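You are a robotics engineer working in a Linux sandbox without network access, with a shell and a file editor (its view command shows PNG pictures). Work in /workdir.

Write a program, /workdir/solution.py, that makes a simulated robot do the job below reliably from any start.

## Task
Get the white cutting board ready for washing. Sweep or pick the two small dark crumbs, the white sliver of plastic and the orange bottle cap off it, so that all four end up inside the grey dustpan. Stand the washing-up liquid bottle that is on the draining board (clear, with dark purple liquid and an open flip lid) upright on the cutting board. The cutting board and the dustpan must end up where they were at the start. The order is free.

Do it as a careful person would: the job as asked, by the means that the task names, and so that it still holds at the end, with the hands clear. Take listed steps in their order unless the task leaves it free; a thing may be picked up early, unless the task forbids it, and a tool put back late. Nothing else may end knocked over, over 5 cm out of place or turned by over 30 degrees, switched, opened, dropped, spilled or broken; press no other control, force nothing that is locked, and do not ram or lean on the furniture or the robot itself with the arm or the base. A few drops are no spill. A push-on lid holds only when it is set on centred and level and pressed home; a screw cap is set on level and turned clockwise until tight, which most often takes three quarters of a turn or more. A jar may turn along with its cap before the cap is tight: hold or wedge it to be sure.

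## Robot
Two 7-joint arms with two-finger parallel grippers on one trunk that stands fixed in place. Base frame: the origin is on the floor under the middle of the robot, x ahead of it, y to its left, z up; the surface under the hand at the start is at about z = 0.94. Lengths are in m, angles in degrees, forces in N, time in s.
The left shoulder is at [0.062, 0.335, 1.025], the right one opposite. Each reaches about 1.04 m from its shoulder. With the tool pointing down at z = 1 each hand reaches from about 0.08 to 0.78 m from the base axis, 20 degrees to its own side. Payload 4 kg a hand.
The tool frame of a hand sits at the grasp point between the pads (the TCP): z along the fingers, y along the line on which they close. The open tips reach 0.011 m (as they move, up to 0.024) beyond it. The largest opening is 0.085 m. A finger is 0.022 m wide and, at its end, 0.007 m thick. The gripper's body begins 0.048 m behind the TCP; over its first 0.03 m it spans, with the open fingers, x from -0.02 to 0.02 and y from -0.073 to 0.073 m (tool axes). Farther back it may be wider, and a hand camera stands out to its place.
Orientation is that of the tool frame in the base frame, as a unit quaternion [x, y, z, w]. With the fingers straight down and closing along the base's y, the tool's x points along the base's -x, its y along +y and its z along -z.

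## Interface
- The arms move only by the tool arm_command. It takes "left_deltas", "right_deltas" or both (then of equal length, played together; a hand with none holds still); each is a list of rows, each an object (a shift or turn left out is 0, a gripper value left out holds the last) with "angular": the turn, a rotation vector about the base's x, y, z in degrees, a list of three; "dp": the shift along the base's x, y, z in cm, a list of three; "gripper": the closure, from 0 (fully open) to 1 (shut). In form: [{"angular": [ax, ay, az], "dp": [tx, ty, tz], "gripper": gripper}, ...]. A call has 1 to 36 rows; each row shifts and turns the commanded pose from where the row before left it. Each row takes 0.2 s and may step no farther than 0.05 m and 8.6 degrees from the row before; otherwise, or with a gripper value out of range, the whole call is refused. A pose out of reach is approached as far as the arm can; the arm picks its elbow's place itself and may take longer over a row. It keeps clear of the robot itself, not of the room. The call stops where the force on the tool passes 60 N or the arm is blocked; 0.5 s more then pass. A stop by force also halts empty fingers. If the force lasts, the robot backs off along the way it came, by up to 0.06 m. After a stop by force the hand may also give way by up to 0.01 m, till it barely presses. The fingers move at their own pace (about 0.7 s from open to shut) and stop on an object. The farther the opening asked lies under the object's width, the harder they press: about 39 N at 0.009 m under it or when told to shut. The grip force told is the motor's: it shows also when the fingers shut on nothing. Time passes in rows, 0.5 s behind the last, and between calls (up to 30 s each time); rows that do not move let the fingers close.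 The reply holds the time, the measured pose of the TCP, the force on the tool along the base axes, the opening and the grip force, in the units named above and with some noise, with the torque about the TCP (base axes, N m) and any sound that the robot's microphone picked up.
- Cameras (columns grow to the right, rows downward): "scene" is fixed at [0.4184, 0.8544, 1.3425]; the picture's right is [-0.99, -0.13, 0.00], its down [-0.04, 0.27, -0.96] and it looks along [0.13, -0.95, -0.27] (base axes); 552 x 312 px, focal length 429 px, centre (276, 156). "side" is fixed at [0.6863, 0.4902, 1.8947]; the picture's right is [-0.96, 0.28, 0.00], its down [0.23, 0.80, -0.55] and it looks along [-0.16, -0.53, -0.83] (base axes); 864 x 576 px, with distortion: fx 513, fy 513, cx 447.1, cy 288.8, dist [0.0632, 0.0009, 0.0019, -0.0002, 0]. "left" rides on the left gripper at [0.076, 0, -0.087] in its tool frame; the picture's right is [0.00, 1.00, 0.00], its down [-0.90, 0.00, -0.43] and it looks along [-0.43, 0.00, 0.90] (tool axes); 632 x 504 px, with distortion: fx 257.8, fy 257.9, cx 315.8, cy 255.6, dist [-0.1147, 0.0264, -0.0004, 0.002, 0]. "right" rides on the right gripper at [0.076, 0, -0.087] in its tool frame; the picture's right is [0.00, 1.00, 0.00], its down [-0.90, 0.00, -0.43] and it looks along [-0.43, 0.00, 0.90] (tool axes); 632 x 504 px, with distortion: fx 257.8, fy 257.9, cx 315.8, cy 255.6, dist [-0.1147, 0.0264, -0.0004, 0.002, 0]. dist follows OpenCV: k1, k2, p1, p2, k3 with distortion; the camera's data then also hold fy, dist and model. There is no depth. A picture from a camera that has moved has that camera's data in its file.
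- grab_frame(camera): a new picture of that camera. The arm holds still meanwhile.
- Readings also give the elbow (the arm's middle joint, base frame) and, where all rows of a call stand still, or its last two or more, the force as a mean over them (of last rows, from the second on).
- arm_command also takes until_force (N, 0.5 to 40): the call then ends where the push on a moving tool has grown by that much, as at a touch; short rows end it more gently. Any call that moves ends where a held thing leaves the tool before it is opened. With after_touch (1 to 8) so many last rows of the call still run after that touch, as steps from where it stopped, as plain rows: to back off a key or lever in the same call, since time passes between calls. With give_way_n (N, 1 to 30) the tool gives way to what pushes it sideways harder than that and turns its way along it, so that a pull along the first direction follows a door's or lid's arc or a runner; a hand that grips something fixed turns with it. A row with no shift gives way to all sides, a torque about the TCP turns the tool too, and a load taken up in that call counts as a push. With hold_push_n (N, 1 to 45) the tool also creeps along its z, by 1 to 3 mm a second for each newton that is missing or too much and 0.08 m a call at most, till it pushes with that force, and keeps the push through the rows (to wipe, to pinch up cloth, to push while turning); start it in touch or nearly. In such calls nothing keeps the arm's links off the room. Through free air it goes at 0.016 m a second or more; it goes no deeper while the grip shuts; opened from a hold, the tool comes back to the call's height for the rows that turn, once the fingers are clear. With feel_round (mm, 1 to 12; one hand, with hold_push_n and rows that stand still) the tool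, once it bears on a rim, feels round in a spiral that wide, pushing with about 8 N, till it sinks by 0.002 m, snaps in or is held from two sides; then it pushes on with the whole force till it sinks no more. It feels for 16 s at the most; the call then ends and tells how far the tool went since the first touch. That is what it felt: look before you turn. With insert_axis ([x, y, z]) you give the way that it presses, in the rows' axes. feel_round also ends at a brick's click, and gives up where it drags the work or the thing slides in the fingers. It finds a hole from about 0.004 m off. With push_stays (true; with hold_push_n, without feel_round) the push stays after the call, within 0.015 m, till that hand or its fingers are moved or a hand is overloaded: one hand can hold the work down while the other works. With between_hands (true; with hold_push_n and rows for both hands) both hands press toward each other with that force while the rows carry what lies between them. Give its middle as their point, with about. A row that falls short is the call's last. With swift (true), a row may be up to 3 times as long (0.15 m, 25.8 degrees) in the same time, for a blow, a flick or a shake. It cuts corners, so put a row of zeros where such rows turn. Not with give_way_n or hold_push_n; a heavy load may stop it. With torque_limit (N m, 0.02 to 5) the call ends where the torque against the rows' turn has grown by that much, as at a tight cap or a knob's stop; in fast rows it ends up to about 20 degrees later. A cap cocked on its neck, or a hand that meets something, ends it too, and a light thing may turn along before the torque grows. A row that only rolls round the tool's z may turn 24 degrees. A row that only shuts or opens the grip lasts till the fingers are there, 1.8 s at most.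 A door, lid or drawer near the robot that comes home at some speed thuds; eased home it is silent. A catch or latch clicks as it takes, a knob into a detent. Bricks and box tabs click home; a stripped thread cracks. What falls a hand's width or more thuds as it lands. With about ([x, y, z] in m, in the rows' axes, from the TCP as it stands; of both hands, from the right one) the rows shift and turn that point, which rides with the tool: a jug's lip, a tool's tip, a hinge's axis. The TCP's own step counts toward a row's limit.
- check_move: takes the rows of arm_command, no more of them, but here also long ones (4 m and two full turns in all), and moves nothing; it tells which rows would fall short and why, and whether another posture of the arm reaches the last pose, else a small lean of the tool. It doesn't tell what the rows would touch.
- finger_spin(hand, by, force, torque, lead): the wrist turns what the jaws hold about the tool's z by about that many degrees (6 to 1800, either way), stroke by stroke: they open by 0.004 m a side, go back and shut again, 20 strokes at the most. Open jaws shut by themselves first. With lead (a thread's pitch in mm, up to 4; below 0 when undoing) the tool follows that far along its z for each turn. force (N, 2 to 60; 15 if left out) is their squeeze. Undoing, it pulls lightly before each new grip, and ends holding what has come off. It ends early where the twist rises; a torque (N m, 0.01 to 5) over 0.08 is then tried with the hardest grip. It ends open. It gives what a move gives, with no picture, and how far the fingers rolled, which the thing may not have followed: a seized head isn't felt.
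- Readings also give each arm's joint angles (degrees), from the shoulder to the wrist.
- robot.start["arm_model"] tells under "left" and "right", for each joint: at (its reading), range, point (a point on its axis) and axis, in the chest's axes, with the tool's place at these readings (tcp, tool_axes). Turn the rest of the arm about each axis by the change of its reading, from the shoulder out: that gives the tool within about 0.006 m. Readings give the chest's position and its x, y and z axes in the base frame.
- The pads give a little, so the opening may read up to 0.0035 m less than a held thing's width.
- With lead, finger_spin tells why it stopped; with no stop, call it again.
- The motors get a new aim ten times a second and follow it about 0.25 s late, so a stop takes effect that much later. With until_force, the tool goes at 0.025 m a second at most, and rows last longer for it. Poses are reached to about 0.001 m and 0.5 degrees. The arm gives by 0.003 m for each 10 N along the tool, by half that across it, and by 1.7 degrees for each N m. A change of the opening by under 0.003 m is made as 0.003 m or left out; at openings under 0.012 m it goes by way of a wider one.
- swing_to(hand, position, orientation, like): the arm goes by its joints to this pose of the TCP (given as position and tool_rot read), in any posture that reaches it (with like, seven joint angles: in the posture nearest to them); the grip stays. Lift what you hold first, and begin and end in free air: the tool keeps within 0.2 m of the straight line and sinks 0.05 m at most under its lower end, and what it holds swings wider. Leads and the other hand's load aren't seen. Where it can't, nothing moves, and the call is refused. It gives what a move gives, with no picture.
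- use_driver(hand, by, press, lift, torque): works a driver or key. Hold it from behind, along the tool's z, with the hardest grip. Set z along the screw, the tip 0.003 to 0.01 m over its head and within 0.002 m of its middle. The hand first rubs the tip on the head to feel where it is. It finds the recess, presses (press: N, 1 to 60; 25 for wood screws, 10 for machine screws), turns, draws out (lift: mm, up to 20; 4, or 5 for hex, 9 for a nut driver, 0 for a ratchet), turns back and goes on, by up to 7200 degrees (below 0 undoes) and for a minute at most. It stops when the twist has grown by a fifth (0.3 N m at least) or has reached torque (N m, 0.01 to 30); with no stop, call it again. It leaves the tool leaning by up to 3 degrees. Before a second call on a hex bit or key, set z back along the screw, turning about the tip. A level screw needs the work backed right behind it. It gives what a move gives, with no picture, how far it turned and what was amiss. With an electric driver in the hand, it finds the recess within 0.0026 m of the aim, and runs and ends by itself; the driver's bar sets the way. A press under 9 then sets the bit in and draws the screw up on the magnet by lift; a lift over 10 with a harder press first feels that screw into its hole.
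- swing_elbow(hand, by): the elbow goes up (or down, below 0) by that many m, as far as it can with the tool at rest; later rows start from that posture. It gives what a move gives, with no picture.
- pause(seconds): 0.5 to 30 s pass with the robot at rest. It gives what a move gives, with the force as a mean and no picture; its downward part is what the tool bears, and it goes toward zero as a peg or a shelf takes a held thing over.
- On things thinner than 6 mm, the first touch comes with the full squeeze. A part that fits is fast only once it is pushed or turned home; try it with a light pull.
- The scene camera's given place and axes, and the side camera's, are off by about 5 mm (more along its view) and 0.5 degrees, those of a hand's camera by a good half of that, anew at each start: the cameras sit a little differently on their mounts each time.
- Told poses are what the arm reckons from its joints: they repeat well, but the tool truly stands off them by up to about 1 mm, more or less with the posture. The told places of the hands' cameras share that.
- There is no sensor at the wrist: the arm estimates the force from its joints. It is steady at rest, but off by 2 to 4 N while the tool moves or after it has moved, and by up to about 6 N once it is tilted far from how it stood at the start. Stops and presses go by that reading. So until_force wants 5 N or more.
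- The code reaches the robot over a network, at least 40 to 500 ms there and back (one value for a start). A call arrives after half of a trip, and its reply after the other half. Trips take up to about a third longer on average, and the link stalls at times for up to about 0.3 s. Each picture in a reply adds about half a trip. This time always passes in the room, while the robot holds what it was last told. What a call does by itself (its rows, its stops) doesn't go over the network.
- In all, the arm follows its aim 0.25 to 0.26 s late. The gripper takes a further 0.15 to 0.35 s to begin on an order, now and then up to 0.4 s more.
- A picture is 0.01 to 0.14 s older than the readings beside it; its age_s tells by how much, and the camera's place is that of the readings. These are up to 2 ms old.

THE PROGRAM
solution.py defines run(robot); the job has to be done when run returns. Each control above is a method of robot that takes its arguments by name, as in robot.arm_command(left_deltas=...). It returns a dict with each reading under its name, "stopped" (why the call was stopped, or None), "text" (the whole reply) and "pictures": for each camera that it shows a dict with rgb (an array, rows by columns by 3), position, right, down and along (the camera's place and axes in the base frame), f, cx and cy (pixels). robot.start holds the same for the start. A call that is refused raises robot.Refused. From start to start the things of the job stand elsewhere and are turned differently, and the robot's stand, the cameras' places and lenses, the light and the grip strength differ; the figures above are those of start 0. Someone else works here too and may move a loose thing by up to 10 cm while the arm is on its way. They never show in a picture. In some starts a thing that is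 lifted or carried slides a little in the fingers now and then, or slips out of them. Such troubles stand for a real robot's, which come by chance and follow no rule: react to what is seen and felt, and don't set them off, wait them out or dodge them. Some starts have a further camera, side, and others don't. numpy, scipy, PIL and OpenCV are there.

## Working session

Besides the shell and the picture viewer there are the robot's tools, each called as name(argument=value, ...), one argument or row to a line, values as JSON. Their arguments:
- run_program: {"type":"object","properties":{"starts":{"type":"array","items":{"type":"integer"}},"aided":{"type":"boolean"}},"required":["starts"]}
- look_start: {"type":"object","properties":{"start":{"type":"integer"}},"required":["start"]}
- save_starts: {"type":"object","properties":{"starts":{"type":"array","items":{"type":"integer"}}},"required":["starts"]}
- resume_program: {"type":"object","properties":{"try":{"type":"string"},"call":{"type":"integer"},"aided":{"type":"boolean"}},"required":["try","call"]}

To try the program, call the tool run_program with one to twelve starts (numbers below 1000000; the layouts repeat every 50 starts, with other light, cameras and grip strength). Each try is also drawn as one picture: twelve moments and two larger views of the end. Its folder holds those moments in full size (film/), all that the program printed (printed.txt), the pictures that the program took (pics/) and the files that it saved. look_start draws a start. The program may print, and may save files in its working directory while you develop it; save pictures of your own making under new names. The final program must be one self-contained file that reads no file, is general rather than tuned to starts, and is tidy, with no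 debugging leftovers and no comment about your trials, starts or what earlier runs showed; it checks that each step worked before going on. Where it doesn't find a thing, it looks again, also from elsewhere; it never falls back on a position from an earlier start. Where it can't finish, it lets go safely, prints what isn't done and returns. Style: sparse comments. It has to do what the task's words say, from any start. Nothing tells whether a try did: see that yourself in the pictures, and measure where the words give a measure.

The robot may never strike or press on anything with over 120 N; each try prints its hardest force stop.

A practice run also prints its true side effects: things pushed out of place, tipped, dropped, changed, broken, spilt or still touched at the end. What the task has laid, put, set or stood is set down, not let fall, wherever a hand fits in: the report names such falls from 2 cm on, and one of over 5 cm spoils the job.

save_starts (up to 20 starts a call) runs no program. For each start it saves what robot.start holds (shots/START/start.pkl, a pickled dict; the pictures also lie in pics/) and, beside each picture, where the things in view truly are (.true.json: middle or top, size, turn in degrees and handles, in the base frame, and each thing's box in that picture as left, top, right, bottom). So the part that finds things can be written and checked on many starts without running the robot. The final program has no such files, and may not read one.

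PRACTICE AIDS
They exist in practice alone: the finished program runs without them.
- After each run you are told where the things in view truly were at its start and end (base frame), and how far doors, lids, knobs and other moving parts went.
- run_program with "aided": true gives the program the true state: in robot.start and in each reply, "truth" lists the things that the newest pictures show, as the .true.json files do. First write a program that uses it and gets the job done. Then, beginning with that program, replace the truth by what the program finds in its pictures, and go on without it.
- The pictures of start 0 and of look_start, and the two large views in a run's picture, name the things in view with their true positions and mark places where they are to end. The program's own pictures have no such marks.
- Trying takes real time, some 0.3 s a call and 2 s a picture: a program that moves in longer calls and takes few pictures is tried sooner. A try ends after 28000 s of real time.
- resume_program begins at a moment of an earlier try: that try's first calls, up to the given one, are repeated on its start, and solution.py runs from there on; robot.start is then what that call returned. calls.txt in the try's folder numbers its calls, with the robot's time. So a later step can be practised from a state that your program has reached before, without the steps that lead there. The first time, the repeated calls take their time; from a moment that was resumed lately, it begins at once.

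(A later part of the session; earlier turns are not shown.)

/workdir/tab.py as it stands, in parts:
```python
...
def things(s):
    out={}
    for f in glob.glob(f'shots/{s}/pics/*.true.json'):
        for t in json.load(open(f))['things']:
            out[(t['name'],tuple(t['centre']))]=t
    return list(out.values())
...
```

```bash
cd /workdir && cat src/g_job.py
```

```text
# ---------------------------------------------------------------- the job

LITTER = {'cap': 1, 'sliver': 1, 'crumb': 2}
OPENINGS = {'cap': 0.066, 'sliver': 0.04, 'crumb': 0.033}
SQUEEZES = {'cap': 0.007, 'sliver': 0.008, 'crumb': 0.0055}  # crumbs break under the full squeeze
PLAY = {'cap': 0.003, 'sliver': 0.016, 'crumb': 0.007}
SPOTS = {'cap': (0.03, 0.05), 'sliver': (0.03, -0.05), 'crumb': (0.04, 0)}
LEFT_LOOKS = [((0.33, 0.28, 1.27), 5, 35), ((0.36, 0.18, 1.27), -12, 45), ((0.33, 0.33, 1.25), 10, 12)]
LEFT_READY = np.array([0.33, 0.33, 1.25]), pointing(10, 15)
LEFT_PARK = np.array([0.24, 0.56, 1.25]), pointing(65, 0)
RIGHT_READY = np.array([0.42, -0.3, 1.2]), pointing(-10, 10)
GRIP_HEIGHT, LIFT = 0.11, 0.026


class Job:
    def __init__(self, robot):
        self.robot = robot
        self.left, self.right = Hand(robot, 'left'), Hand(robot, 'right')
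        self.scene = Scene()
        self.stowed = []
        self.tried = []
        self.bottle_stands = False

    # ------------------------------------------------------------ looking

    def survey_left(self):
        """Finds the bottle and the sponge with the left hand's camera, at first also the board."""
        scene, hand = self.scene, self.left
        scene.bottle = None
        hand.go((at(hand.position, 1.26), hand.rotation), opening=FULL_OPENING)
        for position, azimuth, tilt in LEFT_LOOKS:
            hand.go((np.array(position), pointing(azimuth, tilt)))
            view = hand.look()
            if scene.board is None:
                board = find_outline(view, BOARD_MODEL, (0.52, 0.03), 0.22, np.arange(0, 360, 4))
                scene.board = board if board.score > 0.45 else None
            if scene.board:
                scene.sponge = find_sponge(view, scene.board.xy) or scene.sponge
                scene.bottle = scene.bottle or self.spot_bottle(view)
            if scene.bottle:
                return
        if scene.board is None:
            raise Trouble('the cutting board was not found')

    def spot_bottle(self, view, least=0.38):
        bottle = find_bottle(view, COUNTER_Z, self.scene.on_counter)
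        if bottle and self.scene.board_distance(bottle.xy) < 0.01:
            bottle = find_bottle(view, BOARD_Z, self.scene.on_counter)
        return bottle if bottle and bottle.score > least else None

    def hop(self, tip, azimuth, opening):
        """Takes the empty right hand there, above everything on the way."""
        hand, bottle = self.right, self.scene.bottle
        start, height = hand.tip, COUNTER_Z + 0.085
        if distance(start, tip) < 0.04 and abs(azimuth - hand.azimuth) < 30:
            height = 0
        elif bottle and min(distance(p, bottle.xy) for p in np.linspace(start, tip, 20)[1:-1]) < 0.13:
            height = COUNTER_Z + 0.24
        if start[2] < height - 0.01:
            hand.travel([at(start, height)], hand.azimuth)
        over = [at(tip, height)] if tip[2] < height else []
        hand.travel(over + [tip], azimuth, opening=opening)

    def look_down(self, xy, away, azimuth=None):
        """Looks at a place on the counter from that far, or from higher up where the bottle is near."""
        hand, bottle = self.right, self.scene.bottle
        low, high = hand.azimuths(xy)
        azimuth = np.clip(0 if azimuth is None else azimuth, low, high - 5)
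        if bottle and distance(xy + 0.04 * heading(azimuth), bottle.xy) < 0.15:
            away = max(away, 0.36)
        position, rotation = hand.downward(at(xy, COUNTER_Z), azimuth, (0.076 - 0.148 * away, 0, 0.989 * away - 0.087))
        self.hop(position + rotation.apply([0, 0, TIP]), azimuth, FULL_OPENING)
        return hand.look()

    def find_pan(self):
        board = self.scene.board
        for offset, azimuth in (((0.1, -0.38), -15), ((0.2, -0.3), -50), ((0, -0.38), -40)):
            view = self.look_down(board.xy + offset, 0.4, azimuth)
            pan = find_outline(view, PAN_MODEL, board.xy + (0.1, -0.38), 0.28, np.arange(0, 360, 4))
            if pan.score > 0.45:
                self.scene.pan = pan
                return
        raise Trouble('the dustpan was not found')

    def look_into_pan(self, azimuth=None):
        for _ in range(3):
            pan = self.scene.pan
            view = self.look_down(pan.world([0.06, 0]), 0.26, azimuth)
            pan = find_outline(view, PAN_MODEL, pan.xy, 0.03, pan.yaw + np.arange(-8, 9, 4))
            if pan.score > 0.45:
                self.scene.pan = pan
                return view
            self.find_pan()
        raise Trouble('the dustpan cannot be made out')

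    def look_at_board(self):
        for away in (0.26, 0.34):
            board = self.scene.board
            view = self.look_down(board.xy, away)
            board = find_outline(view, BOARD_MODEL, board.xy, 0.12, board.yaw + np.arange(-32, 33, 4))
            if board.score > 0.4:
                self.scene.board = board
                break
        return view

    def litter_in(self, view, centre, half, kinds=LITTER):
        """The litter that a picture shows round a place, the surest first."""
        scene, found = self.scene, []
        floor = float(scene.floor(centre))
        for kind in kinds:
            for item in sorted(FINDERS[kind](view, centre, half, floor), key=lambda item: -item.score):
                level = float(scene.floor(item.xy))
                item = item._replace(xy=view.rescale(item.xy, floor, level))
                if scene.on_counter(item.xy) and (kind != 'crumb' or self.is_crumb(view, item)):
                    found.append(item)
        return found

    def is_crumb(self, view, item):
        scene = self.scene
        heights = scene.floor(item.xy) + np.arange(0.004, 0.066, 0.002)
        sight = view.rescale(item.xy, heights[0], heights[:, None])
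        if scene.hole_distance(item.xy) < 0.002 or np.any(scene.relief(sight) > heights):
            return False
        return item.score > (0.2 if scene.pan_distance(item.xy) < -0.012 else 0.35)

    def missing(self):
        return [kind for kind, count in LITTER.items() if sum(item.kind == kind for item in self.stowed) < count]

    def search_views(self, dropped_at):
        """Pictures with the place that each covers, from the likeliest place to the least."""
        scene = self.scene
        yield self.look_into_pan(), scene.pan.world([0.06, 0]), 0.16
        yield self.look_at_board(), scene.board.xy, 0.18
        if dropped_at is not None:
            for azimuth in (0, -100):
                yield self.look_down(dropped_at, 0.22, azimuth), dropped_at, 0.14
        for azimuth in (-100, -170):
            yield self.look_into_pan(azimuth), scene.pan.world([0.06, 0]), 0.16
        grid = [scene.board.xy + (x, y) for x in (-0.08, 0.08, 0.23) for y in (0.2, 0, -0.2, -0.4)]
        for xy in sorted(grid, key=lambda xy: distance(xy, scene.board.xy if dropped_at is None else dropped_at)):
            with suppress(Trouble):
                yield self.look_down(xy, 0.28), xy, 0.16

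    def next_litter(self, dropped_at):
        """Counts what is in the pan and gives a thing that is not, or None."""
        self.stowed, loose = [], []
        for number, (view, centre, half) in enumerate(self.search_views(dropped_at)):
            for item in self.litter_in(view, centre, half):
                if not self.scene.in_pan(item.xy):
                    loose += [item] if self.tries(item) < 5 else []
                elif all(other.kind != item.kind or distance(other.xy, item.xy) > 0.012 for other in self.stowed):
                    self.stowed.append(item)
            wanted = [item for item in loose if item.kind in self.missing()
                      or (item.kind == 'crumb' and self.scene.board_distance(item.xy) < -0.01)]
            if number > 0 and (wanted or not self.missing()):
                return min(wanted, key=lambda item: (list(LITTER).index(item.kind), -item.score), default=None)
        return None

    def tries(self, item):
        return sum(other.kind == item.kind and distance(other.xy, item.xy) < 0.008 for other in self.tried)

    # ------------------------------------------------------------ litter

    def plan_grip(self, item):
        """Place and azimuth for the fingers, so that they come down beside the item and on nothing else."""
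        scene, (low, high) = self.scene, self.right.azimuths(item.xy)
        floor, half = float(scene.floor(item.xy)), OPENINGS[item.kind] / 2
        fingers = np.array([(x, side * y) for x in np.linspace(-0.013, 0.013, 7) for side in (-1, 1)
                            for y in np.linspace(item.width / 2, half + 0.01, 5)])
        body = np.array([(x, y) for x in (-0.1, -0.05, 0.04) for y in (-0.05, 0, 0.05)] + [(0, -0.08), (0, 0.08)])
        line = None if item.yaw is None else item.yaw + (0, 0, 25, -25, 90)[self.tries(item)] * (item.kind == 'crumb')
        options = []
        for azimuth in np.arange(low, high, 3):
            for aside in np.linspace(-1, 1, 5):
                grip = Place(item.xy + aside * PLAY[item.kind] * heading(azimuth), azimuth, 0)
                cost = abs(azimuth - high + 45) / 200 + abs(aside) / 2
                cost += 0 if line is None else abs(wrap(azimuth + 90 - line, 180)) / 15
                cost += 80 * np.mean(scene.relief(grip.world(fingers)) > floor + 0.004)
                if scene.bottle and np.linalg.norm(grip.world(body) - scene.bottle.xy, axis=1).min() < 0.055:
                    continue
                options.append(grip._replace(score=cost))
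        if not options:
            raise Trouble(f'the {item.kind} lies too near the bottle')
        return min(options, key=lambda grip: grip.score)

    def look_closely(self, item):
        near = self.litter_in(self.right.look(), item.xy, 0.05, [item.kind])
        near = [other for other in near if distance(other.xy, item.xy) < 0.04]
        return min(near, key=lambda other: distance(other.xy, item.xy), default=None)

    def pick(self, item):
        """Lifts the item; gives the height of the finger tips over its underside, or None."""
        hand = self.right
        for _ in range(4):
            grip, floor = self.plan_grip(item), float(self.scene.floor(item.xy))
            self.hop(at(grip.xy, max(floor + 0.05, COUNTER_Z + 0.06)), grip.yaw, OPENINGS[item.kind])
            seen = self.look_closely(item)
            if seen is None or distance(seen.xy, item.xy) < 0.008:
                break
            item = seen
        if seen is None:
            self.tried.append(item)
            return None
        item, grip = seen, self.plan_grip(seen)
        self.tried.append(item)
        if abs(grip.yaw - hand.azimuth) > 15:
            self.hop(at(grip.xy, hand.tip[2]), grip.yaw, OPENINGS[item.kind])
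        hand.travel([at(grip.xy, floor + 0.035), at(grip.xy, floor + 0.028)], grip.yaw, step=0.02)
        if item.kind == 'cap':
            if hand.touch_down(hand.tip[2] - floor - 0.003) and hand.tip[2] > floor + 0.01:
                return None
        else:
            hand.touch_down(hand.tip[2] - floor + 0.008)
            if hand.tip[2] > floor + 0.004:
                return None
        height = hand.tip[2] - floor
        asked = max(item.width - SQUEEZES[item.kind], 0.0055)
        hand.set_opening(asked)
        if hand.opening < asked + 0.0015 and asked > 0.0095:
            asked = max(0.5 * asked, 0.0055)
            hand.set_opening(asked)
        if not hand.travel([at(hand.tip, BOARD_Z + 0.028)], hand.azimuth, step=0.015):
            return None
        if hand.opening < asked + 0.0015:
            left_behind = self.look_closely(item)
            if item.kind != 'crumb' or (left_behind and distance(left_behind.xy, item.xy) < 0.025):
                return None
        return height

    def free_spot(self, kind):
        spots = np.array([(u, v) for u in np.arange(0.01, 0.071, 0.01) for v in np.arange(-0.05, 0.051, 0.01)])
        cost = np.linalg.norm(spots - SPOTS[kind], axis=1)
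        for other in self.stowed:
            room = 0.033 + 0.018 * ((kind != 'crumb') + (other.kind != 'crumb'))
            cost += 10 * np.maximum(room - np.linalg.norm(spots - self.scene.pan.local(other.xy), axis=1), 0)
        return self.scene.pan.world(spots[np.argmin(cost)])

    def stow(self, item, height):
        """Carries the held item low into the pan and sets it down."""
        hand, scene = self.right, self.scene
        for _ in range(3):
            spot = self.free_spot(item.kind)
            way = route(hand.tip[:2], spot, scene.litter_penalty)
            heights = np.maximum(scene.relief(way[:, None] + patch(0.04)).max(1) + 0.014, BOARD_Z + 0.028)
            heights = ndimage.uniform_filter1d(ndimage.maximum_filter1d(heights, 7), 5)
            low, high = hand.azimuths(spot)
            if not hand.travel(np.c_[way, heights], np.clip(hand.azimuth, low, high), step=0.025):
                return
            if self.pan_is_in_place():
                break
            self.relocate_pan_while_holding()
        else:
            raise Trouble('the dustpan keeps moving')
        if not hand.travel([at(spot, PAN_Z + height + 0.016)], hand.azimuth, step=0.015):
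            return
        if hand.touch_down(0.024):
            hand.shift([0, 0, 0.002])
        hand.set_opening(hand.opening + 0.014)

    def pan_is_in_place(self):
        view, pan = self.right.look(), self.scene.pan
        shown = np.mean([view.sees(at(pan.world(point[:2]), point[2])) for point in PAN_MODEL])
        found = match_outline(view, PAN_MODEL, pan.xy, 0.012, pan.yaw + np.arange(-4, 5, 2), 0.002)[0]
        return shown < 0.15 or found.score / shown > 0.25

    def relocate_pan_while_holding(self):
        hand, pan = self.right, self.scene.pan
        hand.travel([at(hand.tip, COUNTER_Z + 0.17)], hand.azimuth, step=0.025)
        found = find_outline(hand.look(), PAN_MODEL, pan.xy, 0.14, pan.yaw + np.arange(-60, 61, 4))
        if found.score > 0.35:
            self.scene.pan = found

    def release_litter(self):
        """Sets down whatever the right hand may still hold, and lifts the hand."""
        hand = self.right
        floor = float(self.scene.floor(hand.tip[:2]))
        if hand.readings['right_grip_force'] > 3 and hand.tip[2] > floor + 0.012:
            hand.touch_down(hand.tip[2] - floor)
            hand.set_opening(hand.opening + 0.014)
        if hand.tip[2] < COUNTER_Z + 0.08:
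            hand.travel([at(hand.tip, COUNTER_Z + 0.085)], hand.azimuth, step=0.03)

    def clear_board(self):
        self.look_at_board()
        self.find_pan()
        dropped_at = None
        for _ in range(30):
            item = self.next_litter(dropped_at)
            if item is None:
                return
            try:
                height = self.pick(item)
                if height is not None:
                    self.stow(item, height)
            except Trouble:
                self.tried.append(item)
            dropped_at = self.right.tip[:2]
            self.release_litter()

    # ------------------------------------------------------------ bottle

    def side_pose(self, hand, xy, standoff, z):
        """The tool nearly level and facing the place, turned so that the wrist stays clear of the shoulder."""
        span = distance(xy, hand.shoulder)
        cosines = [(span ** 2 + length ** 2 - 0.34 ** 2) / (2 * span * length) for length in (0.29, 0.41)]
        turn = max(15, np.degrees(np.arccos(np.clip(min(cosines), -1, 1))))
        azimuth = bearing(xy - hand.shoulder[:2]) - hand.side * turn
        return at(xy - standoff * heading(azimuth), z), pointing(azimuth, 80, flipped=True)

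    def turn_level(self, hand):
        side = hand.side
        hand.swing((0.54, 0.22 * side, 1.3), pointing(-10 * side, 70, True), [17, -15, 0, 110, 22, 17, -24])
        hand.swing((0.56, 0.18 * side, 1.3), pointing(-38 * side, 85, True), [-9, -4, 0, 116, 77, -49, -65])

    def come_before_bottle(self, hand):
        """Comes down in front of the bottle, after a look from above."""
        scene = self.scene
        for attempt in range(6):
            hand.go((at(hand.position, max(hand.position[2], 1.26)), hand.rotation), opening=FULL_OPENING)
            aside = (0, 0, 0.07, -0.07)[attempt % 4]
            hand.go(self.side_pose(hand, scene.bottle.xy + (0, aside), 0.17, 1.26))
            bottle = self.spot_bottle(hand.look(), 0.33)
            if bottle:
                settled = not aside and distance(bottle.xy, scene.bottle.xy) < 0.025
                scene.bottle = bottle
                if settled:
                    hand.go(self.side_pose(hand, bottle.xy, 0.13, float(scene.floor(bottle.xy)) + GRIP_HEIGHT))
                    return
        raise Trouble('the bottle was lost from sight')

    def grip_bottle(self, hand):
        scene = self.scene
        for _ in range(5):
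            bottle = self.spot_bottle(hand.look(), 0.5)
            if bottle is None or distance(bottle.xy, scene.bottle.xy) > 0.025:
                scene.bottle = bottle or scene.bottle
                self.come_before_bottle(hand)
                continue
            scene.bottle, z = bottle, float(scene.floor(bottle.xy)) + GRIP_HEIGHT
            hand.go(self.side_pose(hand, bottle.xy, 0.075, z))
            bottle = self.spot_bottle(hand.look(), 0.45)
            if bottle and distance(bottle.xy, scene.bottle.xy) < 0.008:
                position, rotation = self.side_pose(hand, scene.bottle.xy, 0, z)
                hand.go((position, rotation), step=0.015)
                across = np.linalg.norm(2 * BOTTLE_HALF * (bottle.axes @ rotation.apply([0, 1, 0])[:2]))
                hand.set_opening(across - 0.002)
                hand.set_opening(0)
                if hand.opening > 0.03:
                    return
            self.back_off(hand)
        raise Trouble('the bottle could not be gripped')

    def back_off(self, hand):
        hand.set_opening(FULL_OPENING)
        along = hand.rotation.apply([0, 0, 1])
        ahead = heading(bearing(along))
        hand.shift(at(-ahead * max(0.12 - (self.scene.bottle.xy - hand.position[:2]) @ ahead, 0), 0))

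    def carry_bottle(self, hand, goal):
        """Carries the bottle low, watching it for sliding; ends at the goal, or earlier where it needs a new grip."""
        scene, start = self.scene, hand.position
        first_dip = liquid_dip(view := hand.look(), start)
        if first_dip is None:
            return 0
        far_edge = (view.origin[2] - (start[2] - GRIP_HEIGHT) - LIQUID[1]) / first_dip
        way = route(start[:2], goal, scene.bottle_penalty)
        edge = scene.board_distance(way)
        index, slid, xy = -1, 0, start[:2]
        while True:
            held = hand.go(self.side_pose(hand, xy, 0, COUNTER_Z + LIFT + GRIP_HEIGHT + slid), step=0.012)
            dip = liquid_dip(hand.look(), hand.position)
            now = slid if dip is None else (dip - first_dip) * far_edge
            astride = abs(scene.board_distance(xy)) < 0.037
            if hand.opening < 0.015 or (not astride and (not held or dip is None or now > 0.018)):
                return max(now, slid)
            if now > slid + 0.004:
                slid = now + 0.002
            elif index == len(way) - 1:
                return slid
            else:
                index = min(index + (2 if -0.02 < edge[max(index, 0)] < 0.075 else 7), len(way) - 1)
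                xy = way[index]

    def set_bottle_down(self, hand, slid):
        rest = float(self.scene.floor(hand.position[:2])) + GRIP_HEIGHT
        for _ in range(2):
            if hand.position[2] > rest + slid + 0.006:
                hand.touch_down(hand.position[2] - rest + 0.006)
        self.scene.bottle = self.scene.bottle._replace(xy=hand.position[:2])
        self.back_off(hand)

    def stand_bottle(self):
        scene = self.scene
        self.hop(RIGHT_READY[0] - [0, 0, TIP], -10, FULL_OPENING)
        self.right.go(RIGHT_READY)
        self.survey_left()
        if scene.bottle is None:
            raise Trouble('the bottle was not found')
        hand = self.left if distance(scene.bottle.xy, self.left.shoulder) > 0.56 else self.right
        self.left.go(LEFT_READY if hand is self.left else LEFT_PARK)
        self.turn_level(hand)
        self.come_before_bottle(hand)
        try:
            for _ in range(10):
                self.grip_bottle(hand)
                self.set_bottle_down(hand, self.carry_bottle(hand, scene.board.world([-0.02, 0])))
                bottle = self.spot_bottle(hand.look(), 0.55)
                if bottle and scene.board_distance(bottle.xy) < -0.05:
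                    self.bottle_stands = True
                    return
        finally:
            if 0.015 < hand.opening < 0.075:
                self.set_bottle_down(hand, 0)
            hand.shift([0, 0, max(1.26 - hand.position[2], 0)], step=0.04)

    def prepare(self):
        self.survey_left()
        self.left.go(LEFT_PARK)


def run(robot):
    job = Job(robot)
    for step in (job.prepare, job.clear_board, job.stand_bottle):
        try:
            step()
        except (Trouble, robot.Refused) as trouble:
            print('Trouble:', trouble)
            if job.scene.board is None:
                break
    for kind in job.missing():
        print(f'Not done: a {kind} is not seen in the dustpan.')
    if not job.bottle_stands:
        print('Not done: the bottle is not seen standing on the cutting board.')
```

```bash
cd /workdir && cat dev/build.sh dev/rec.py dev/drop.py dev/mkdrop.py dev/summ.py dev/data.py dev/p1.py dev/p2.py
```

```text
#!/bin/sh
cd /workdir
cat src/a_head.py src/b_view.py src/b2_calib.py src/c_items.py src/d_bottle.py src/e_hand.py src/f_scene.py src/g_job.py > dev/final.py
if [ "$1" = final ]; then cp dev/final.py solution.py; else cat dev/final.py dev/rec.py $1 > solution.py; fi
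python -c "import ast;ast.parse(open('solution.py').read())"


# ======== development recorder ========
import pickle as _pk, sys as _sys, traceback as _tb, time as _time
_run = run
_LOG=None; _DATA=[]; _T={}; _LAST={}
def _f(x):
    if isinstance(x,(float,np.floating)): return '%.3f'%x
    if isinstance(x,np.ndarray): return '['+' '.join('%.4f'%v for v in x.ravel()[:3])+']' if x.size<4 else 'arr'
    if isinstance(x,(tuple,list)): return '('+','.join(_f(v) for v in x)+')'
    if isinstance(x,(View,Hand,Job)) or callable(x): return getattr(x,'name','')
    return str(x)
def log(*a): print('%.1f'%_LAST.get('clock',0),*[_f(v) for v in a],file=_LOG,flush=True)
def _name(t):
    n=t['name']
    if n=='crumb': n='big' if t['size'][0]>0.0145 else 'small'
    return {'plastic scrap':'sliver','plant feed bottle cap':'cap','dustpan':'pan','plastic board':'board','washing-up liquid bottle':'bottle'}.get(n,n)
class _Rec:
    def __init__(s,r): s._r=r; s.start=r.start; s.Refused=r.Refused; s.n=0; _LAST.update(r.start)
    def __getattr__(s,name):
        def call(**k):
            try: o=getattr(s._r,name)(**k)
            except Exception as e: log('REFUSED',name,str(e)[:200]); raise
            s.n+=1
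            who=[f.name for f in _tb.extract_stack() if hasattr(Job,f.name) and not f.name.startswith('__')]
            tag='.'.join(who[-2:])
            if name=='grab_frame':
                c=k['camera']; _DATA.append(dict(tag=tag,cam=c,pic=o['pictures'][c],truth=o.get('truth'),n=s.n,read={a:b for a,b in _LAST.items() if a.startswith(('left_','right_','clock'))}))
                log('#%d pic%d'%(s.n,len(_DATA)-1),tag)
                for t in o.get('truth') or []:
                    n=_name(t)
                    if n in('big','small','sliver','cap','pan','board','bottle','sponge'):
                        if n in _T and np.linalg.norm(np.subtract(_T[n]['centre'],t['centre']))>0.003 and n!='bottle': log('   truth',n,np.array(t['centre']),t.get('yaw'),t.get('tilt'))
                        elif n=='bottle' and 'bottle' in tag: log('   truth',n,np.array(t['centre']),t.get('yaw'),t.get('tilt'))
                        _T[n]=t
            else:
                _LAST.update(o); h=k.get('hand') or ('left' if 'left_deltas' in k else 'right')
                log('#%d'%s.n,tag,h[0],np.array(o[h+'_position']),'w',o[h+'_width'],'g%.0f'%o[h+'_grip_force'],'F',str(o[h+'_ft_force']),'J',str([round(j) for j in o[h+'_joint angles']]),('STOP '+o['stopped'][:45]) if o['stopped'] else '',*[a for a in o if 'reach' in a])
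            return o
        return call
def _trace(owner,name,args=True):
    f=owner[name] if isinstance(owner,dict) else getattr(owner,name)
    def g(*a,**k):
        try: r=f(*a,**k)
        except Trouble as e: log('  !!',name,str(e)); raise
        log('  ->',name,r); return r
    owner.__setitem__(name,g) if isinstance(owner,dict) else setattr(owner,name,g)
for _n in('find_outline','find_bottle','find_sponge','liquid_dip'): _trace(globals(),_n)
for _n in('litter_in','next_litter','plan_grip','pick','stow','pan_is_in_place','carry_bottle'): _trace(Job,_n)
def run(robot):
    global _LOG
    _LOG=open('log.txt','w')
    try: _run(_Rec(robot))
    except Exception: _tb.print_exc(); raise
    finally: _pk.dump(_DATA,open('data.pkl','wb')); print('t',_LAST.get('clock'),'pics',len(_DATA))

# ======== dev: drop things on purpose ========
_SC={'A':('pan',0.15,0),'B':('pan',0.128,0.03),'C':('pan',0.185,0),'D':('pan',0.06,0.137),'E':('pan',-0.058,0.06),'F':('board',0.162,0.06),'G':('pan',0.05,0.121),'H':('pan',-0.02,0.05),'I':('pan',0.03,0.105),'J':('board',0.15,-0.07),'K':('pan',0.15,-0.09),'L':('pan',-0.1,0.03)}
_PLAN=%PLAN%
_stow=Job.stow; _done=[]
def _drop_stow(self,item,height):
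    key=min(_PLAN,key=lambda k:distance(k,self.scene.pan.xy)); plan=_PLAN[key]
    who=item.kind if item.kind!='crumb' else ('big' if item.width>0.0148 else 'small')
    todo=plan[['cap','sliver','big','small'].index(who)]; k=_done.count(who); _done.append(who)
    if k>=len(todo): return _stow(self,item,height)
    f,u,v=_SC[todo[k]]; P=getattr(self.scene,f); spot=P.world([u,v])
    if f=='pan' and abs(v)>0.11 and P.world([u,-v])[1]>spot[1]: spot=P.world([u,-v])
    hand,scene=self.right,self.scene
    way=route(hand.tip[:2],spot,scene.litter_penalty)
    heights=np.maximum(scene.relief(way[:,None]+patch(0.04)).max(1)+0.014,BOARD_Z+0.028)
    heights=ndimage.uniform_filter1d(ndimage.maximum_filter1d(heights,7),5)
    if hand.travel(np.c_[way,heights],np.clip(hand.azimuth,*hand.azimuths(spot)),step=0.025):
        log('!! DROP',who,todo[k]); hand.set_opening(hand.opening+0.02)
Job.stow=_drop_stow
import sys; sys.path.insert(0,'/workdir')
from tab import things
plan={}
for a in sys.argv[1:]:
    s,p=a.split('='); t=[t for t in things(int(s)%50) if t['name']=='dustpan'][0]; plan[tuple(t['centre'][:2])]=p.split(',')
open('dev/drop_.py','w').write(open('dev/drop.py').read().replace('%PLAN%',repr(plan)))
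import sys,glob,re
for r in sorted(glob.glob('runs/%s_*'%sys.argv[1])):
    L=open(r+'/log.txt').read().splitlines(); out=[]
    for i,l in enumerate(L):
        t=l.split()[0]
        if '-> next_litter' in l: out.append('\n  %s '%t+(re.sub(r'\[.*?\]',lambda m:'[%.3f %.3f]'%tuple(map(float,m.group(0)[1:-1].split())),l.split('next_litter')[1])))
        elif '.pick r' in l and i and 'pick r' in L[i-1] and abs(float(re.search(r' w (\S+)',l).group(1))-float(re.search(r' w (\S+)',L[i-1]).group(1)))>0.0015: out.append('w'+re.search(r' w (\S+ g\d+)',l).group(1))
        elif '-> pick None' in l: out.append('PICKFAIL')
        elif 'STOP' in l and 'force on' not in l and 'the for' not in l: out.append('STOP(%s %s %s)'%(l.split()[1],l.split()[2].split('.')[-1],re.search(r'\[.*?\]',l).group(0)))
        elif '!!' in l or 'REFUSED' in l: out.append(l[:120])
        elif 'reach' in l: out.append('REACH'+l.split()[1])
        elif 'pan_is_in_place False' in l: out.append('PANMOVED')
        elif '-> carry_bottle' in l: out.append('carry%s@%s'%(l.split('carry_bottle')[1],t))
        elif 'pic' in l and 'search_views.look_down' in l: out.append('search')
    print(r,' '.join(out))
import pickle,glob,numpy as np,os
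def runs(pat='runs/*'):
    for r in sorted(glob.glob(pat)):
        if os.path.exists(r+'/data.pkl'): yield r,pickle.load(open(r+'/data.pkl','rb'))
def name(t):
    n=t['name']
    if n=='crumb': n='big' if t['size'][0]>0.0145 else 'small'
    return {'plastic scrap':'sliver','plant feed bottle cap':'cap','dustpan':'pan','plastic board':'board','washing-up liquid bottle':'bottle'}.get(n,n)
def frames(pat='runs/*'):
    for r,D in runs(pat):
        T={}
        for d in D:
            now={name(t):t for t in d.get('truth') or []}
            T.update(now); d['T']=dict(T); d['now']=now; d['run']=r.split('/')[-1]
            yield d
import sys; sys.path.insert(0,'dev')
from data import *; from mont import mont
exec(open('dev/final.py').read())
def view(d): return View(d['pic'],d['read'].get(d['cam']+'_width'))
def dang(a,b,m=360): return (a-b+m/2)%m-m/2
def truepan(d): t=d['T']['pan']; return Place(np.array(t['centre'][:2]),t['yaw'],0)
def calview(d,cache={}):
    v=view(d); h=d['cam']; R=Rotation.from_quat(d['read'][h+'_tool_rot']); k=(d['run'],h)
    if k not in cache and d['read'][h+'_width']>0.084:
        o=camera_offset(v,np.array(d['read'][h+'_position']),R)
        if o is not None: cache[k]=o
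    if k in cache: v.origin+=R.apply(cache[k])
    return v
if __name__=='__main__':
  out=[];lab=[];TP=[];FP=[]; last={}
  for d in frames('runs/01[01]*'):
    if d['tag'].startswith('look_into_pan'):
        v=calview(d); P=truepan(d); F=find_crumbs(v,P.world([0.06,0]),0.16,PAN_Z); last[d['run']]=(d,v,F)
        for n in('big','small'):
            t=d['T'].get(n)
            if t and t['centre'][1]<-0.2 and t['centre'][2]<0.95:
                f=[f for f in F if distance(f.xy,t['centre'])<0.01]; TP.append((n,round(f[0].score,2) if f else None,d['run']))
        for f in F:
            if all(distance(f.xy,d['T'][n]['centre'])>0.01 for n in('big','small') if n in d['T']): FP.append((round(f.score,2),*np.round(P.local(f.xy)*1000).astype(int).tolist()))
  print(sorted([t[1] or 0 for t in TP if t[0]=='big']),[(t[1],t[2][4:]) for t in TP if t[0]=='small']); print(len(FP),sorted(FP)[::-1][:30])
  for r,(d,v,F) in last.items():
    top=TopView(v,truepan(d).world([0.06,0]),0.16,PAN_Z+0.003,0.001); out.append(np.clip(top.rgb[:,:,::-1]*1.4,0,255).astype(np.uint8)); lab.append(r)
  mont(out[:8],'dev/m1.png',4,1.15,lab)
from p1 import *
# close top views round things that lie off the board, in the last pictures that show them
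out=[];lab=[]
for spec in sys.argv[2:]:
    s,n,k=spec.split(':'); fr=[d for d in frames('runs/%s_start%s'%(sys.argv[1],s)) if d['cam']=='right' and 'bottle' not in d['tag']]
    for d in fr: calview(d)
    t=fr[-1]['T'][n]; c=np.array(t['centre'])
    fr=[d for d in fr if n in d['T'] and distance(d['T'][n]['centre'],c)<0.004 and view(d).sees(c)]
    fr=sorted(fr,key=lambda d:np.linalg.norm(view(d).origin-c))
    seen=[]
    for d in fr:
        v=calview(d)
        if any(np.linalg.norm(v.origin-o)<0.03 for o in seen): continue
        seen.append(v.origin)
        top=TopView(v,c[:2],0.045,c[2],0.0005); im=np.clip(top.rgb[:,:,::-1]*1.3,0,255).astype(np.uint8); im[~top.seen]//=2
        out.append(im); lab.append('%s %s %d'%(s,n,d['n']))
        if len(seen)>=int(k): break
    print(spec,c,t['tilt'],'pan frame',np.round(truepan(d).local(c)*1000))
mont(out,'dev/m1.png',8,1.0,lab)
```

```bash
cd /workdir && cat tab.py; python - <<'E'
from tab import things
for s in range(30):
    T={t['name']:t for t in things(s)}
    p=T['dustpan'];b=T['plastic board']
    print(s,'pan',[round(x,3) for x in p['centre'][:2]],round(p['yaw']),'board',[round(x,3) for x in b['centre'][:2]],round(b['yaw']))
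print([t['name'] for t in things(0)])
E
ls runs/012_start50 runs/012_start50/film; python dev/summ.py 012
```

```text
import json,glob,pickle,sys,os
def things(s):
    out={}
    for f in glob.glob(f'shots/{s}/pics/*.true.json'):
        for t in json.load(open(f))['things']:
            out[(t['name'],tuple(t['centre']))]=t
    return list(out.values())
if __name__=='__main__':
  ss=sorted(int(x) for x in os.listdir('shots'))
  names=set()
  for s in ss:
    for t in things(s): names.add(t['name'])
  for n in sorted(names):
    print(n)
    for s in ss:
        for t in things(s):
            if t['name']==n: print('  ',s,t['centre'],t.get('size'),t.get('yaw'),t.get('tilt'),t.get('foot_top_z'),t.get('handles',''),t.get('now',''))
  for s in ss:
    d=pickle.load(open(f'shots/{s}/start.pkl','rb'))
    print(s,list(d['pictures']),d['left_position'],d['right_position'],d['pictures']['scene']['position'],d['pictures']['left']['rgb'].shape,d['pictures']['left']['f'],d['pictures'].get('side',{}).get('position'))
0 pan [0.544, -0.342] -38 board [0.45, 0.03] -90
1 pan [0.552, -0.321] 3 board [0.55, 0.08] -90
2 pan [0.643, -0.394] 22 board [0.5, 0.03] -90
3 pan [0.639, -0.343] -101 board [0.45, 0.03] -90
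4 pan [0.63, -0.372] 121 board [0.45, 0.03] -90
5 pan [0.683, -0.381] 92 board [0.5, 0.03] -90
6 pan [0.533, -0.369] 84 board [0.5, -0.02] -90
7 pan [0.591, -0.297] 104 board [0.55, 0.08] -90
8 pan [0.647, -0.438] 85 board [0.5, -0.02] -90
9 pan [0.564, -0.364] 74 board [0.45, 0.03] -90
10 pan [0.681, -0.38] 102 board [0.5, 0.03] -90
11 pan [0.716, -0.371] 165 board [0.55, -0.02] -90
12 pan [0.731, -0.371] 160 board [0.5, 0.03] -90
13 pan [0.668, -0.313] -155 board [0.5, 0.08] -90
14 pan [0.554, -0.28] 171 board [0.5, 0.03] -90
15 pan [0.62, -0.39] -13 board [0.5, -0.02] -90
16 pan [0.518, -0.344] 49 board [0.5, 0.03] -90
17 pan [0.544, -0.466] 2 board [0.55, -0.02] -90
18 pan [0.726, -0.394] 154 board [0.5, 0.03] -90
19 pan [0.682, -0.369] 154 board [0.5, 0.03] -90
20 pan [0.652, -0.406] 143 board [0.45, 0.03] -90
21 pan [0.714, -0.39] 178 board [0.5, 0.03] -90
22 pan [0.501, -0.319] 93 board [0.45, 0.03] -90
23 pan [0.614, -0.361] 16 board [0.55, 0.03] -90
24 pan [0.61, -0.396] 176 board [0.55, 0.03] -90
25 pan [0.528, -0.39] 25 board [0.5, 0.03] -90
26 pan [0.66, -0.353] 29 board [0.5, 0.03] -90
27 pan [0.686, -0.296] -168 board [0.5, 0.08] -90
28 pan [0.629, -0.373] 109 board [0.45, 0.03] -90
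29 pan [0.674, -0.355] -99 board [0.55, 0.03] -90
['crumb', 'dustpan', 'crumb', 'plastic scrap', 'plant feed bottle cap', 'washing-up liquid bottle', 'plastic board', 'sponge', 'washing-up liquid bottle cap', 'washing-up liquid bottle flip lid']
runs/012_start50:
calls.txt
data.pkl
film
film.png
log.txt
pics
printed.txt
solution.py

runs/012_start50/film:
00_0s.png
01_17s.png
02_46s.png
03_66s.png
04_90s.png
05_112s.png
06_142s.png
07_167s.png
08_200s.png
09_239s.png
10_302s.png
11_340s.png
runs/012_start50 
  17.4  (cap,[0.511 0.058],None,0.042,1.000) w0.041 g20 33.0 !! DROP cap A 
  41.2  (cap,[0.664 -0.443],None,0.042,1.000) w0.042 g21 
  71.2  (sliver,[0.418 -0.051],180,0.020,0.209) w0.019 g23 90.4 !! DROP sliver A 
  99.8  (sliver,[0.662 -0.442],166,0.020,0.311) w0.020 g23 
  130.1  (crumb,[0.431 0.089],69.747,0.017,0.691) w0.016 g13 147.7 !! DROP big A 
  155.8  (crumb,[0.410 0.029],91.365,0.012,0.569) w0.011 g18 174.2 !! DROP small A search search search search search 
  204.8  (crumb,[0.556 -0.115],60.745,0.015,0.413) PICKFAIL search search search search search search search search search search search search search search 
  264.8  None carry 0@331.2
runs/012_start51 
  20.4  (cap,[0.611 0.108],None,0.042,1.000) w0.043 g25 35.0 !! DROP cap F 
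  44.9  (cap,[0.600 -0.132],None,0.042,1.000) w0.042 g22 
  77.0  (sliver,[0.521 0.002],180,0.020,0.144) w0.020 g22 95.0 !! DROP sliver F 
  106.0  (crumb,[0.534 0.140],73.557,0.017,0.692) w0.016 g13 121.8 !! DROP big F 
  132.2  (crumb,[0.513 0.079],91.569,0.012,0.564) w0.011 g20 149.9 !! DROP small F 
  160.3  (crumb,[0.622 -0.092],94.205,0.010,0.396) PICKFAIL 
  180.3  (crumb,[0.621 -0.092],93.563,0.011,0.368) PICKFAIL search 
  200.8  (crumb,[0.672 -0.117],123.738,0.013,0.626) w0.016 g14 
  239.1  (crumb,[0.622 -0.092],94.205,0.010,0.409) PICKFAIL search 
  260.1  (crumb,[0.617 -0.089],130.974,0.010,0.654) PICKFAIL search 
  286.6  (crumb,[0.617 -0.089],138.397,0.011,0.621) PICKFAIL search search 
  316.7  (crumb,[0.611 -0.090],170.349,0.016,0.382) PICKFAIL search search 
  337.3  (crumb,[0.611 -0.090],45.959,0.016,0.378) PICKFAIL search search search search search search search search search search search search search search 
  410.3  None carry 0@479.9
runs/012_start53 
  17.2  (cap,[0.512 0.059],None,0.042,1.000) w0.041 g19 32.1 !! DROP cap D 
  40.2  (sliver,[0.423 -0.046],180,0.020,0.125) w0.020 g20 57.1 !! DROP sliver D 
  66.2  (crumb,[0.436 0.090],69.871,0.017,0.690) w0.016 g10 81.6 !! DROP big D 
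  90.1  (crumb,[0.417 0.030],80.178,0.011,0.550) w0.011 g18 106.2 !! DROP small D search 
  117.6  (cap,[0.406 -0.424],None,0.042,1.000) w0.042 g20 search search 
  153.6  (crumb,[0.463 -0.332],162.578,0.015,0.742) w0.016 g11 search search 
  190.2  (crumb,[0.482 -0.377],157.434,0.011,0.431) w0.006 g0 PICKFAIL search 
  215.8  (sliver,[0.435 -0.375],116,0.020,0.428) w0.019 g20 search 
  252.2  (crumb,[0.483 -0.377],121.289,0.011,0.408) w0.008 g3 w0.006 g1 PICKFAIL search search search search search search search search search search search search search search 
  317.4  None carry 0@377.9
runs/012_start54 
  19.6  (cap,[0.509 0.060],None,0.042,1.000) w0.041 g20 36.1 !! DROP cap G 
  45.0  (sliver,[0.418 -0.050],180,0.020,0.201) w0.019 g21 64.7 !! DROP sliver G 
  75.4  (crumb,[0.430 0.091],72.785,0.017,0.686) w0.016 g12 94.1 !! DROP big G 
  103.3  (crumb,[0.409 0.030],78.589,0.012,0.547) w0.011 g13 121.4 !! DROP small G search search 
  137.1  (crumb,[0.578 -0.251],-138.097,0.011,0.364) PICKFAIL search search 
  155.2  (crumb,[0.593 -0.243],-138.508,0.013,0.261) PICKFAIL search search 
  175.2  (crumb,[0.592 -0.242],-139.290,0.013,0.357) PICKFAIL 
  186.7  (crumb,[0.591 -0.244],-144.114,0.016,0.343) PICKFAIL search search 
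  207.7  (crumb,[0.592 -0.242],-145.383,0.013,0.339) PICKFAIL 
  219.0  (crumb,[0.592 -0.243],53.008,0.011,0.298) PICKFAIL search search search search search search search search 
  265.8  (crumb,[0.251 -0.305],84.997,0.011,0.357) PICKFAIL search search 
  288.7  (crumb,[0.639 -0.214],-150.161,0.011,0.256) PICKFAIL search search search search search search search search search search 
  339.4  (crumb,[0.251 -0.304],97.723,0.009,0.381) PICKFAIL search search 
  369.8  (crumb,[0.639 -0.214],45.889,0.010,0.202) PICKFAIL search search 
  394.1  (crumb,[0.640 -0.215],-143.615,0.010,0.273) PICKFAIL search 
  420.1  (crumb,[0.559 -0.098],90.000,0.014,0.367) PICKFAIL 
  431.8  (crumb,[0.655 -0.205],-164.502,0.011,0.208) PICKFAIL search search 
  459.8  (crumb,[0.585 -0.247],62.832,0.009,0.257) PICKFAIL search search search search search search search search search search search search search search 
  521.1  None carry 0@594.4
runs/012_start56 
  19.4  (cap,[0.559 0.010],None,0.042,1.000) w0.042 g20 36.3 !! DROP cap E 
  45.0  (cap,[0.457 -0.473],None,0.042,1.000) w0.042 g20 
  77.5  (sliver,[0.468 -0.100],180,0.020,0.213) w0.019 g19 96.8 !! DROP sliver E 
  106.9  (crumb,[0.480 0.041],70.618,0.017,0.687) w0.016 g10 125.0 !! DROP big E 
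  135.1  (crumb,[0.460 -0.020],89.869,0.013,0.563) w0.011 g13 153.7 !! DROP small E 
  162.2  (crumb,[0.442 -0.436],143.867,0.023,0.516) PICKFAIL 
  189.1  (crumb,[0.443 -0.436],139.478,0.022,0.538) PICKFAIL 
  215.9  (crumb,[0.443 -0.436],137.209,0.022,0.582) PICKFAIL search 
  246.1  (crumb,[0.456 -0.421],82.282,0.018,0.608) PICKFAIL search 
  272.6  (crumb,[0.456 -0.421],80.126,0.017,0.610) PICKFAIL search 
  294.4  (crumb,[0.456 -0.422],83.687,0.017,0.591) PICKFAIL search 
  321.1  (crumb,[0.456 -0.422],80.957,0.017,0.585) PICKFAIL search 
  350.7  (crumb,[0.456 -0.421],79.206,0.018,0.580) PICKFAIL search 
  368.7  (crumb,[0.427 -0.576],54.220,0.011,0.516) w0.010 g14 search 
  416.6  (crumb,[0.530 -0.238],170.411,0.013,0.273) PICKFAIL search search 
  439.7  (sliver,[0.454 -0.446],430,0.020,0.396) PICKFAIL search 
  457.6  (sliver,[0.455 -0.445],428,0.020,0.427) PICKFAIL search search 
  480.1  (sliver,[0.454 -0.447],430,0.020,0.362) PICKFAIL search search 
  509.8  (sliver,[0.454 -0.447],430,0.020,0.340) PICKFAIL search 
  528.5  (sliver,[0.454 -0.445],430,0.020,0.393) PICKFAIL search search search search search search search search search search search search search search 
  595.9  None carry 0.022@640.0 carry 0@688.0
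runs/012_start58 
  18.9  (cap,[0.560 0.010],None,0.042,1.000) w0.042 g30 34.3 !! DROP cap B 
  43.1  (cap,[0.631 -0.296],None,0.042,1.000) w0.043 g37 
  73.6  (sliver,[0.469 -0.099],180,0.020,0.186) w0.019 g30 91.9 !! DROP sliver B 
  102.0  (crumb,[0.482 0.042],71.648,0.017,0.692) w0.016 g14 119.5 !! DROP big B 
  128.6  (crumb,[0.463 -0.019],74.422,0.012,0.561) w0.011 g22 145.7 !! DROP small B 
  154.4  None carry 0@227.5
```

View /workdir/start0/pics/000_side.png

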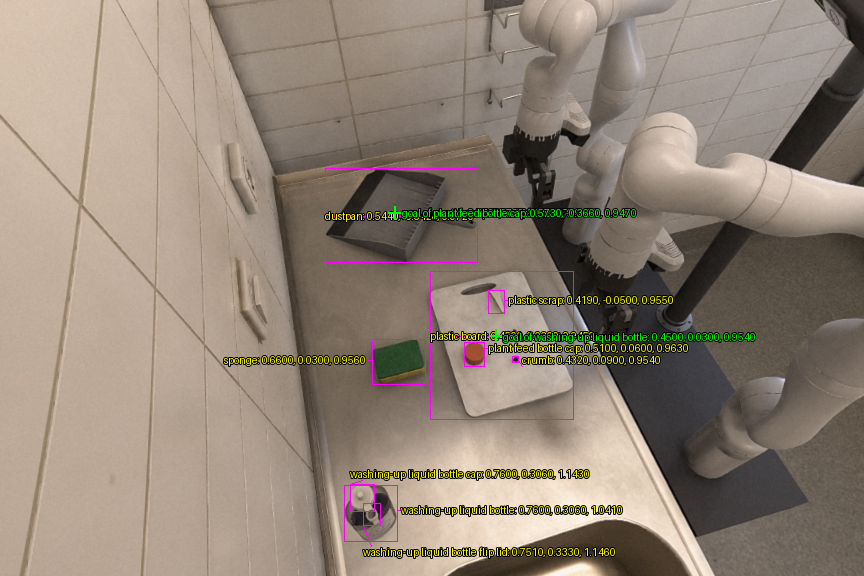

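```bash
cd /workdir && grep -n "truth\|plan_grip\|STOP\|pick None" runs/012_start56/log.txt | awk -F: '{print $2 $3}' | awk '$1>155 && $1<470' | cut -c1-150 | sed 's/ J .*\] STOP/ STOP/' | head -70; grep "truth" runs/012_start56/log.txt | head -30 | cut -c1-100; python - <<'E'
from tab import things
for t in things(0): print({k:v for k,v in t.items() if k not in('box',)})
E
```

```text
158.8    truth small [0.4280 -0.5760 0.9420] 63.000 173
162.2   -> plan_grip ([0.4422 -0.4363],-124.912,0.356)
168.0   -> plan_grip ([0.4471 -0.4368],-190.806,0.673)
177.1 #87 clear_board.pick r [0.4471 -0.4364 0.9722] w 0.033 g0 F [-0.9, -0.3, 0.5] STOP stopped in row 13 (right han
177.1   -> pick None
189.1   -> plan_grip ([0.4425 -0.4360],-130.870,0.328)
195.6   -> plan_grip ([0.4471 -0.4367],-187.789,0.607)
204.5 #98 clear_board.pick r [0.4470 -0.4366 0.9721] w 0.033 g0 F [-0.2, -0.2, 0.5] STOP stopped in row 12 (right han
204.5   -> pick None
215.9   -> plan_grip ([0.4429 -0.4364],-106.903,0.244)
221.2   -> plan_grip ([0.4471 -0.4371],-175.846,0.544)
230.8 #109 clear_board.pick r [0.4471 -0.4371 0.9720] w 0.033 g0 F [0.4, -0.4, 1.1] STOP stopped in row 13 (right han
230.8   -> pick None
238.3    truth big [0.4580 -0.4220 0.9430] -76.000 5
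238.3    truth sliver [0.4540 -0.4450 0.9440] 160.000 0
246.1   -> plan_grip ([0.4574 -0.4281],-77.355,5.192)
249.7   -> plan_grip ([0.4520 -0.4315],-128.997,1.386)
258.6 #122 clear_board.pick r [0.4521 -0.4318 0.9720] w 0.034 g0 F [0.6, 0.5, 1.4] STOP stopped in row 13 (right hand
258.6   -> pick None
272.6   -> plan_grip ([0.4578 -0.4282],-77.360,5.049)
276.3   -> plan_grip ([0.4564 -0.4263],-81.036,0.259)
281.7 #133 clear_board.pick r [0.4565 -0.4268 0.9723] w 0.033 g1 F [-0.4, 0.1, 0.8] STOP stopped in row 13 (right hand
281.7   -> pick None
294.4   -> plan_grip ([0.4528 -0.4279],-116.403,3.739)
299.3   -> plan_grip ([0.4574 -0.4297],-72.051,0.510)
308.2 #146 clear_board.pick r [0.4572 -0.4293 0.9719] w 0.034 g0 F [1.2, -0.3, 0.3] STOP stopped in row 14 (right hand
308.2   -> pick None
321.1   -> plan_grip ([0.4576 -0.4285],-74.424,3.227)
324.8   -> plan_grip ([0.4519 -0.4310],-128.935,3.754)
335.2 #159 clear_board.pick r [0.4520 -0.4310 0.9720] w 0.033 g0 F [0.7, 0.7, 1.5] STOP stopped in row 13 (right hand
335.2   -> pick None
350.7   -> plan_grip ([0.4560 -0.4215],-101.387,0.210)
355.7   -> pick None
368.7   -> plan_grip ([0.4269 -0.5763],-215.478,0.655)
376.1   -> plan_grip ([0.4280 -0.5744],-83.188,0.034)
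388.1 #181 clear_board.pick r [0.4288 -0.5743 0.9631] w 0.033 g0 F [0.4, 0.5, 1.0] STOP stopped in row 17 (right han
396.2    truth small [0.5440 -0.3320 0.9810] 106.000 173
401.9 #187 clear_board.stow r [0.5443 -0.3297 0.9679] w 0.009 g19 F [0.0, 0.0, 1.3] STOP stopped in row 11 (right han
409.4    truth small [0.5450 -0.3310 0.9460] 109.000 173
416.6   -> plan_grip ([0.5297 -0.2379],-98.272,0.363)
421.2   -> pick None
439.7   -> plan_grip ([0.4543 -0.4460],-26.794,0.673)
443.9   -> pick None
457.6   -> plan_grip ([0.4549 -0.4454],-26.695,0.533)
460.9   -> pick None
41.2    truth cap [0.4590 -0.4720 0.9520] 62.000 180
61.6    truth pan [0.5300 -0.3680 0.9720] 83.000 0
61.6    truth cap [0.4860 -0.3340 0.9940] 63.000 180
74.1    truth cap [0.4850 -0.3330 0.9560] 62.000 180
103.3    truth sliver [0.4370 -0.4300 0.9680] -116.000 90
130.7    truth big [0.4490 -0.4370 0.9430] -84.000 5
158.8    truth small [0.4280 -0.5760 0.9420] 63.000 173
238.3    truth big [0.4580 -0.4220 0.9430] -76.000 5
238.3    truth sliver [0.4540 -0.4450 0.9440] 160.000 0
396.2    truth small [0.5440 -0.3320 0.9810] 106.000 173
409.4    truth small [0.5450 -0.3310 0.9460] 109.000 173
606.8    truth bottle [0.6300 0.1990 1.0410] -32.000 0
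626.6    truth bottle [0.6300 0.1990 1.0410] -32.000 0
629.6    truth bottle [0.6300 0.1990 1.0410] -32.000 0
631.7    truth bottle [0.6300 0.1990 1.0410] -32.000 0
638.0    truth bottle [0.6290 0.1970 1.0420] -32.000 1
640.0    truth bottle [0.6290 0.1960 1.0440] -34.000 0
644.4    truth bottle [0.6290 0.1950 1.0410] -37.000 0
644.4    truth bottle [0.6290 0.1950 1.0410] -37.000 0
647.6    truth bottle [0.6290 0.1950 1.0410] -37.000 0
653.6    truth bottle [0.6300 0.1950 1.0420] -37.000 0
655.8    truth bottle [0.6300 0.1960 1.0650] -37.000 1
657.5    truth bottle [0.6220 0.1910 1.0670] -38.000 0
659.2    truth bottle [0.6130 0.1880 1.0660] -40.000 0
660.9    truth bottle [0.6030 0.1840 1.0660] -41.000 0
662.6    truth bottle [0.5950 0.1810 1.0650] -42.000 0
664.2    truth bottle [0.5850 0.1760 1.0670] -43.000 0
665.9    truth bottle [0.5820 0.1680 1.0660] -44.000 0
667.5    truth bottle [0.5770 0.1590 1.0660] -45.000 0
669.2    truth bottle [0.5730 0.1500 1.0660] -47.000 0
{'name': 'crumb', 'centre': [0.432, 0.09, 0.954], 'size': [0.017, 0.014, 0.008], 'yaw': -90.0, 'tilt': 5, 'foot_top_z': [0.95, 0.959]}
{'name': 'dustpan', 'centre': [0.544, -0.342, 0.972], 'size': [0.343, 0.245, 0.064], 'yaw': -38.0, 'tilt': 0, 'foot_top_z': [0.94, 1.004], 'handles': [[0.45, -0.269, 0.989]]}
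{'name': 'crumb', 'centre': [0.411, 0.03, 0.954], 'size': [0.012, 0.01, 0.005], 'yaw': -90.0, 'tilt': 2, 'foot_top_z': [0.951, 0.957]}
{'name': 'plastic scrap', 'centre': [0.419, -0.05, 0.955], 'size': [0.061, 0.025, 0.009], 'yaw': -90.0, 'tilt': 0, 'foot_top_z': [0.951, 0.96]}
{'name': 'plant feed bottle cap', 'centre': [0.51, 0.06, 0.963], 'size': [0.042, 0.041, 0.024], 'yaw': -90.0, 'tilt': 0, 'foot_top_z': [0.951, 0.975]}
{'name': 'washing-up liquid bottle', 'centre': [0.76, 0.306, 1.041], 'size': [0.067, 0.044, 0.203], 'yaw': -161.0, 'tilt': 0, 'foot_top_z': [0.94, 1.143]}
{'name': 'plastic board', 'centre': [0.45, 0.03, 0.945], 'size': [0.3, 0.22, 0.011], 'yaw': -90.0, 'tilt': 0, 'foot_top_z': [0.94, 0.951]}
{'name': 'sponge', 'centre': [0.66, 0.03, 0.956], 'corners': [[0.705, 0.0, 0.969], [0.705, 0.06, 0.943], [0.615, 0.06, 0.943], [0.615, 0.0, 0.943]], 'top_z': 0.972}
{'name': 'washing-up liquid bottle cap', 'centre': [0.76, 0.306, 1.143], 'size': [0.032, 0.032, 0.027], 'yaw': -161.0, 'tilt': 0, 'foot_top_z': [1.13, 1.157]}
{'name': 'washing-up liquid bottle flip lid', 'centre': [0.751, 0.333, 1.146], 'handles': [[0.747, 0.344, 1.142]], 'moves': 'turns', 'axis': [-0.94, -0.33, 0.0], 'pivot': [0.755, 0.32, 1.149], 'now': 176.0, 'shut_open': [0.0, 185.0]}
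```

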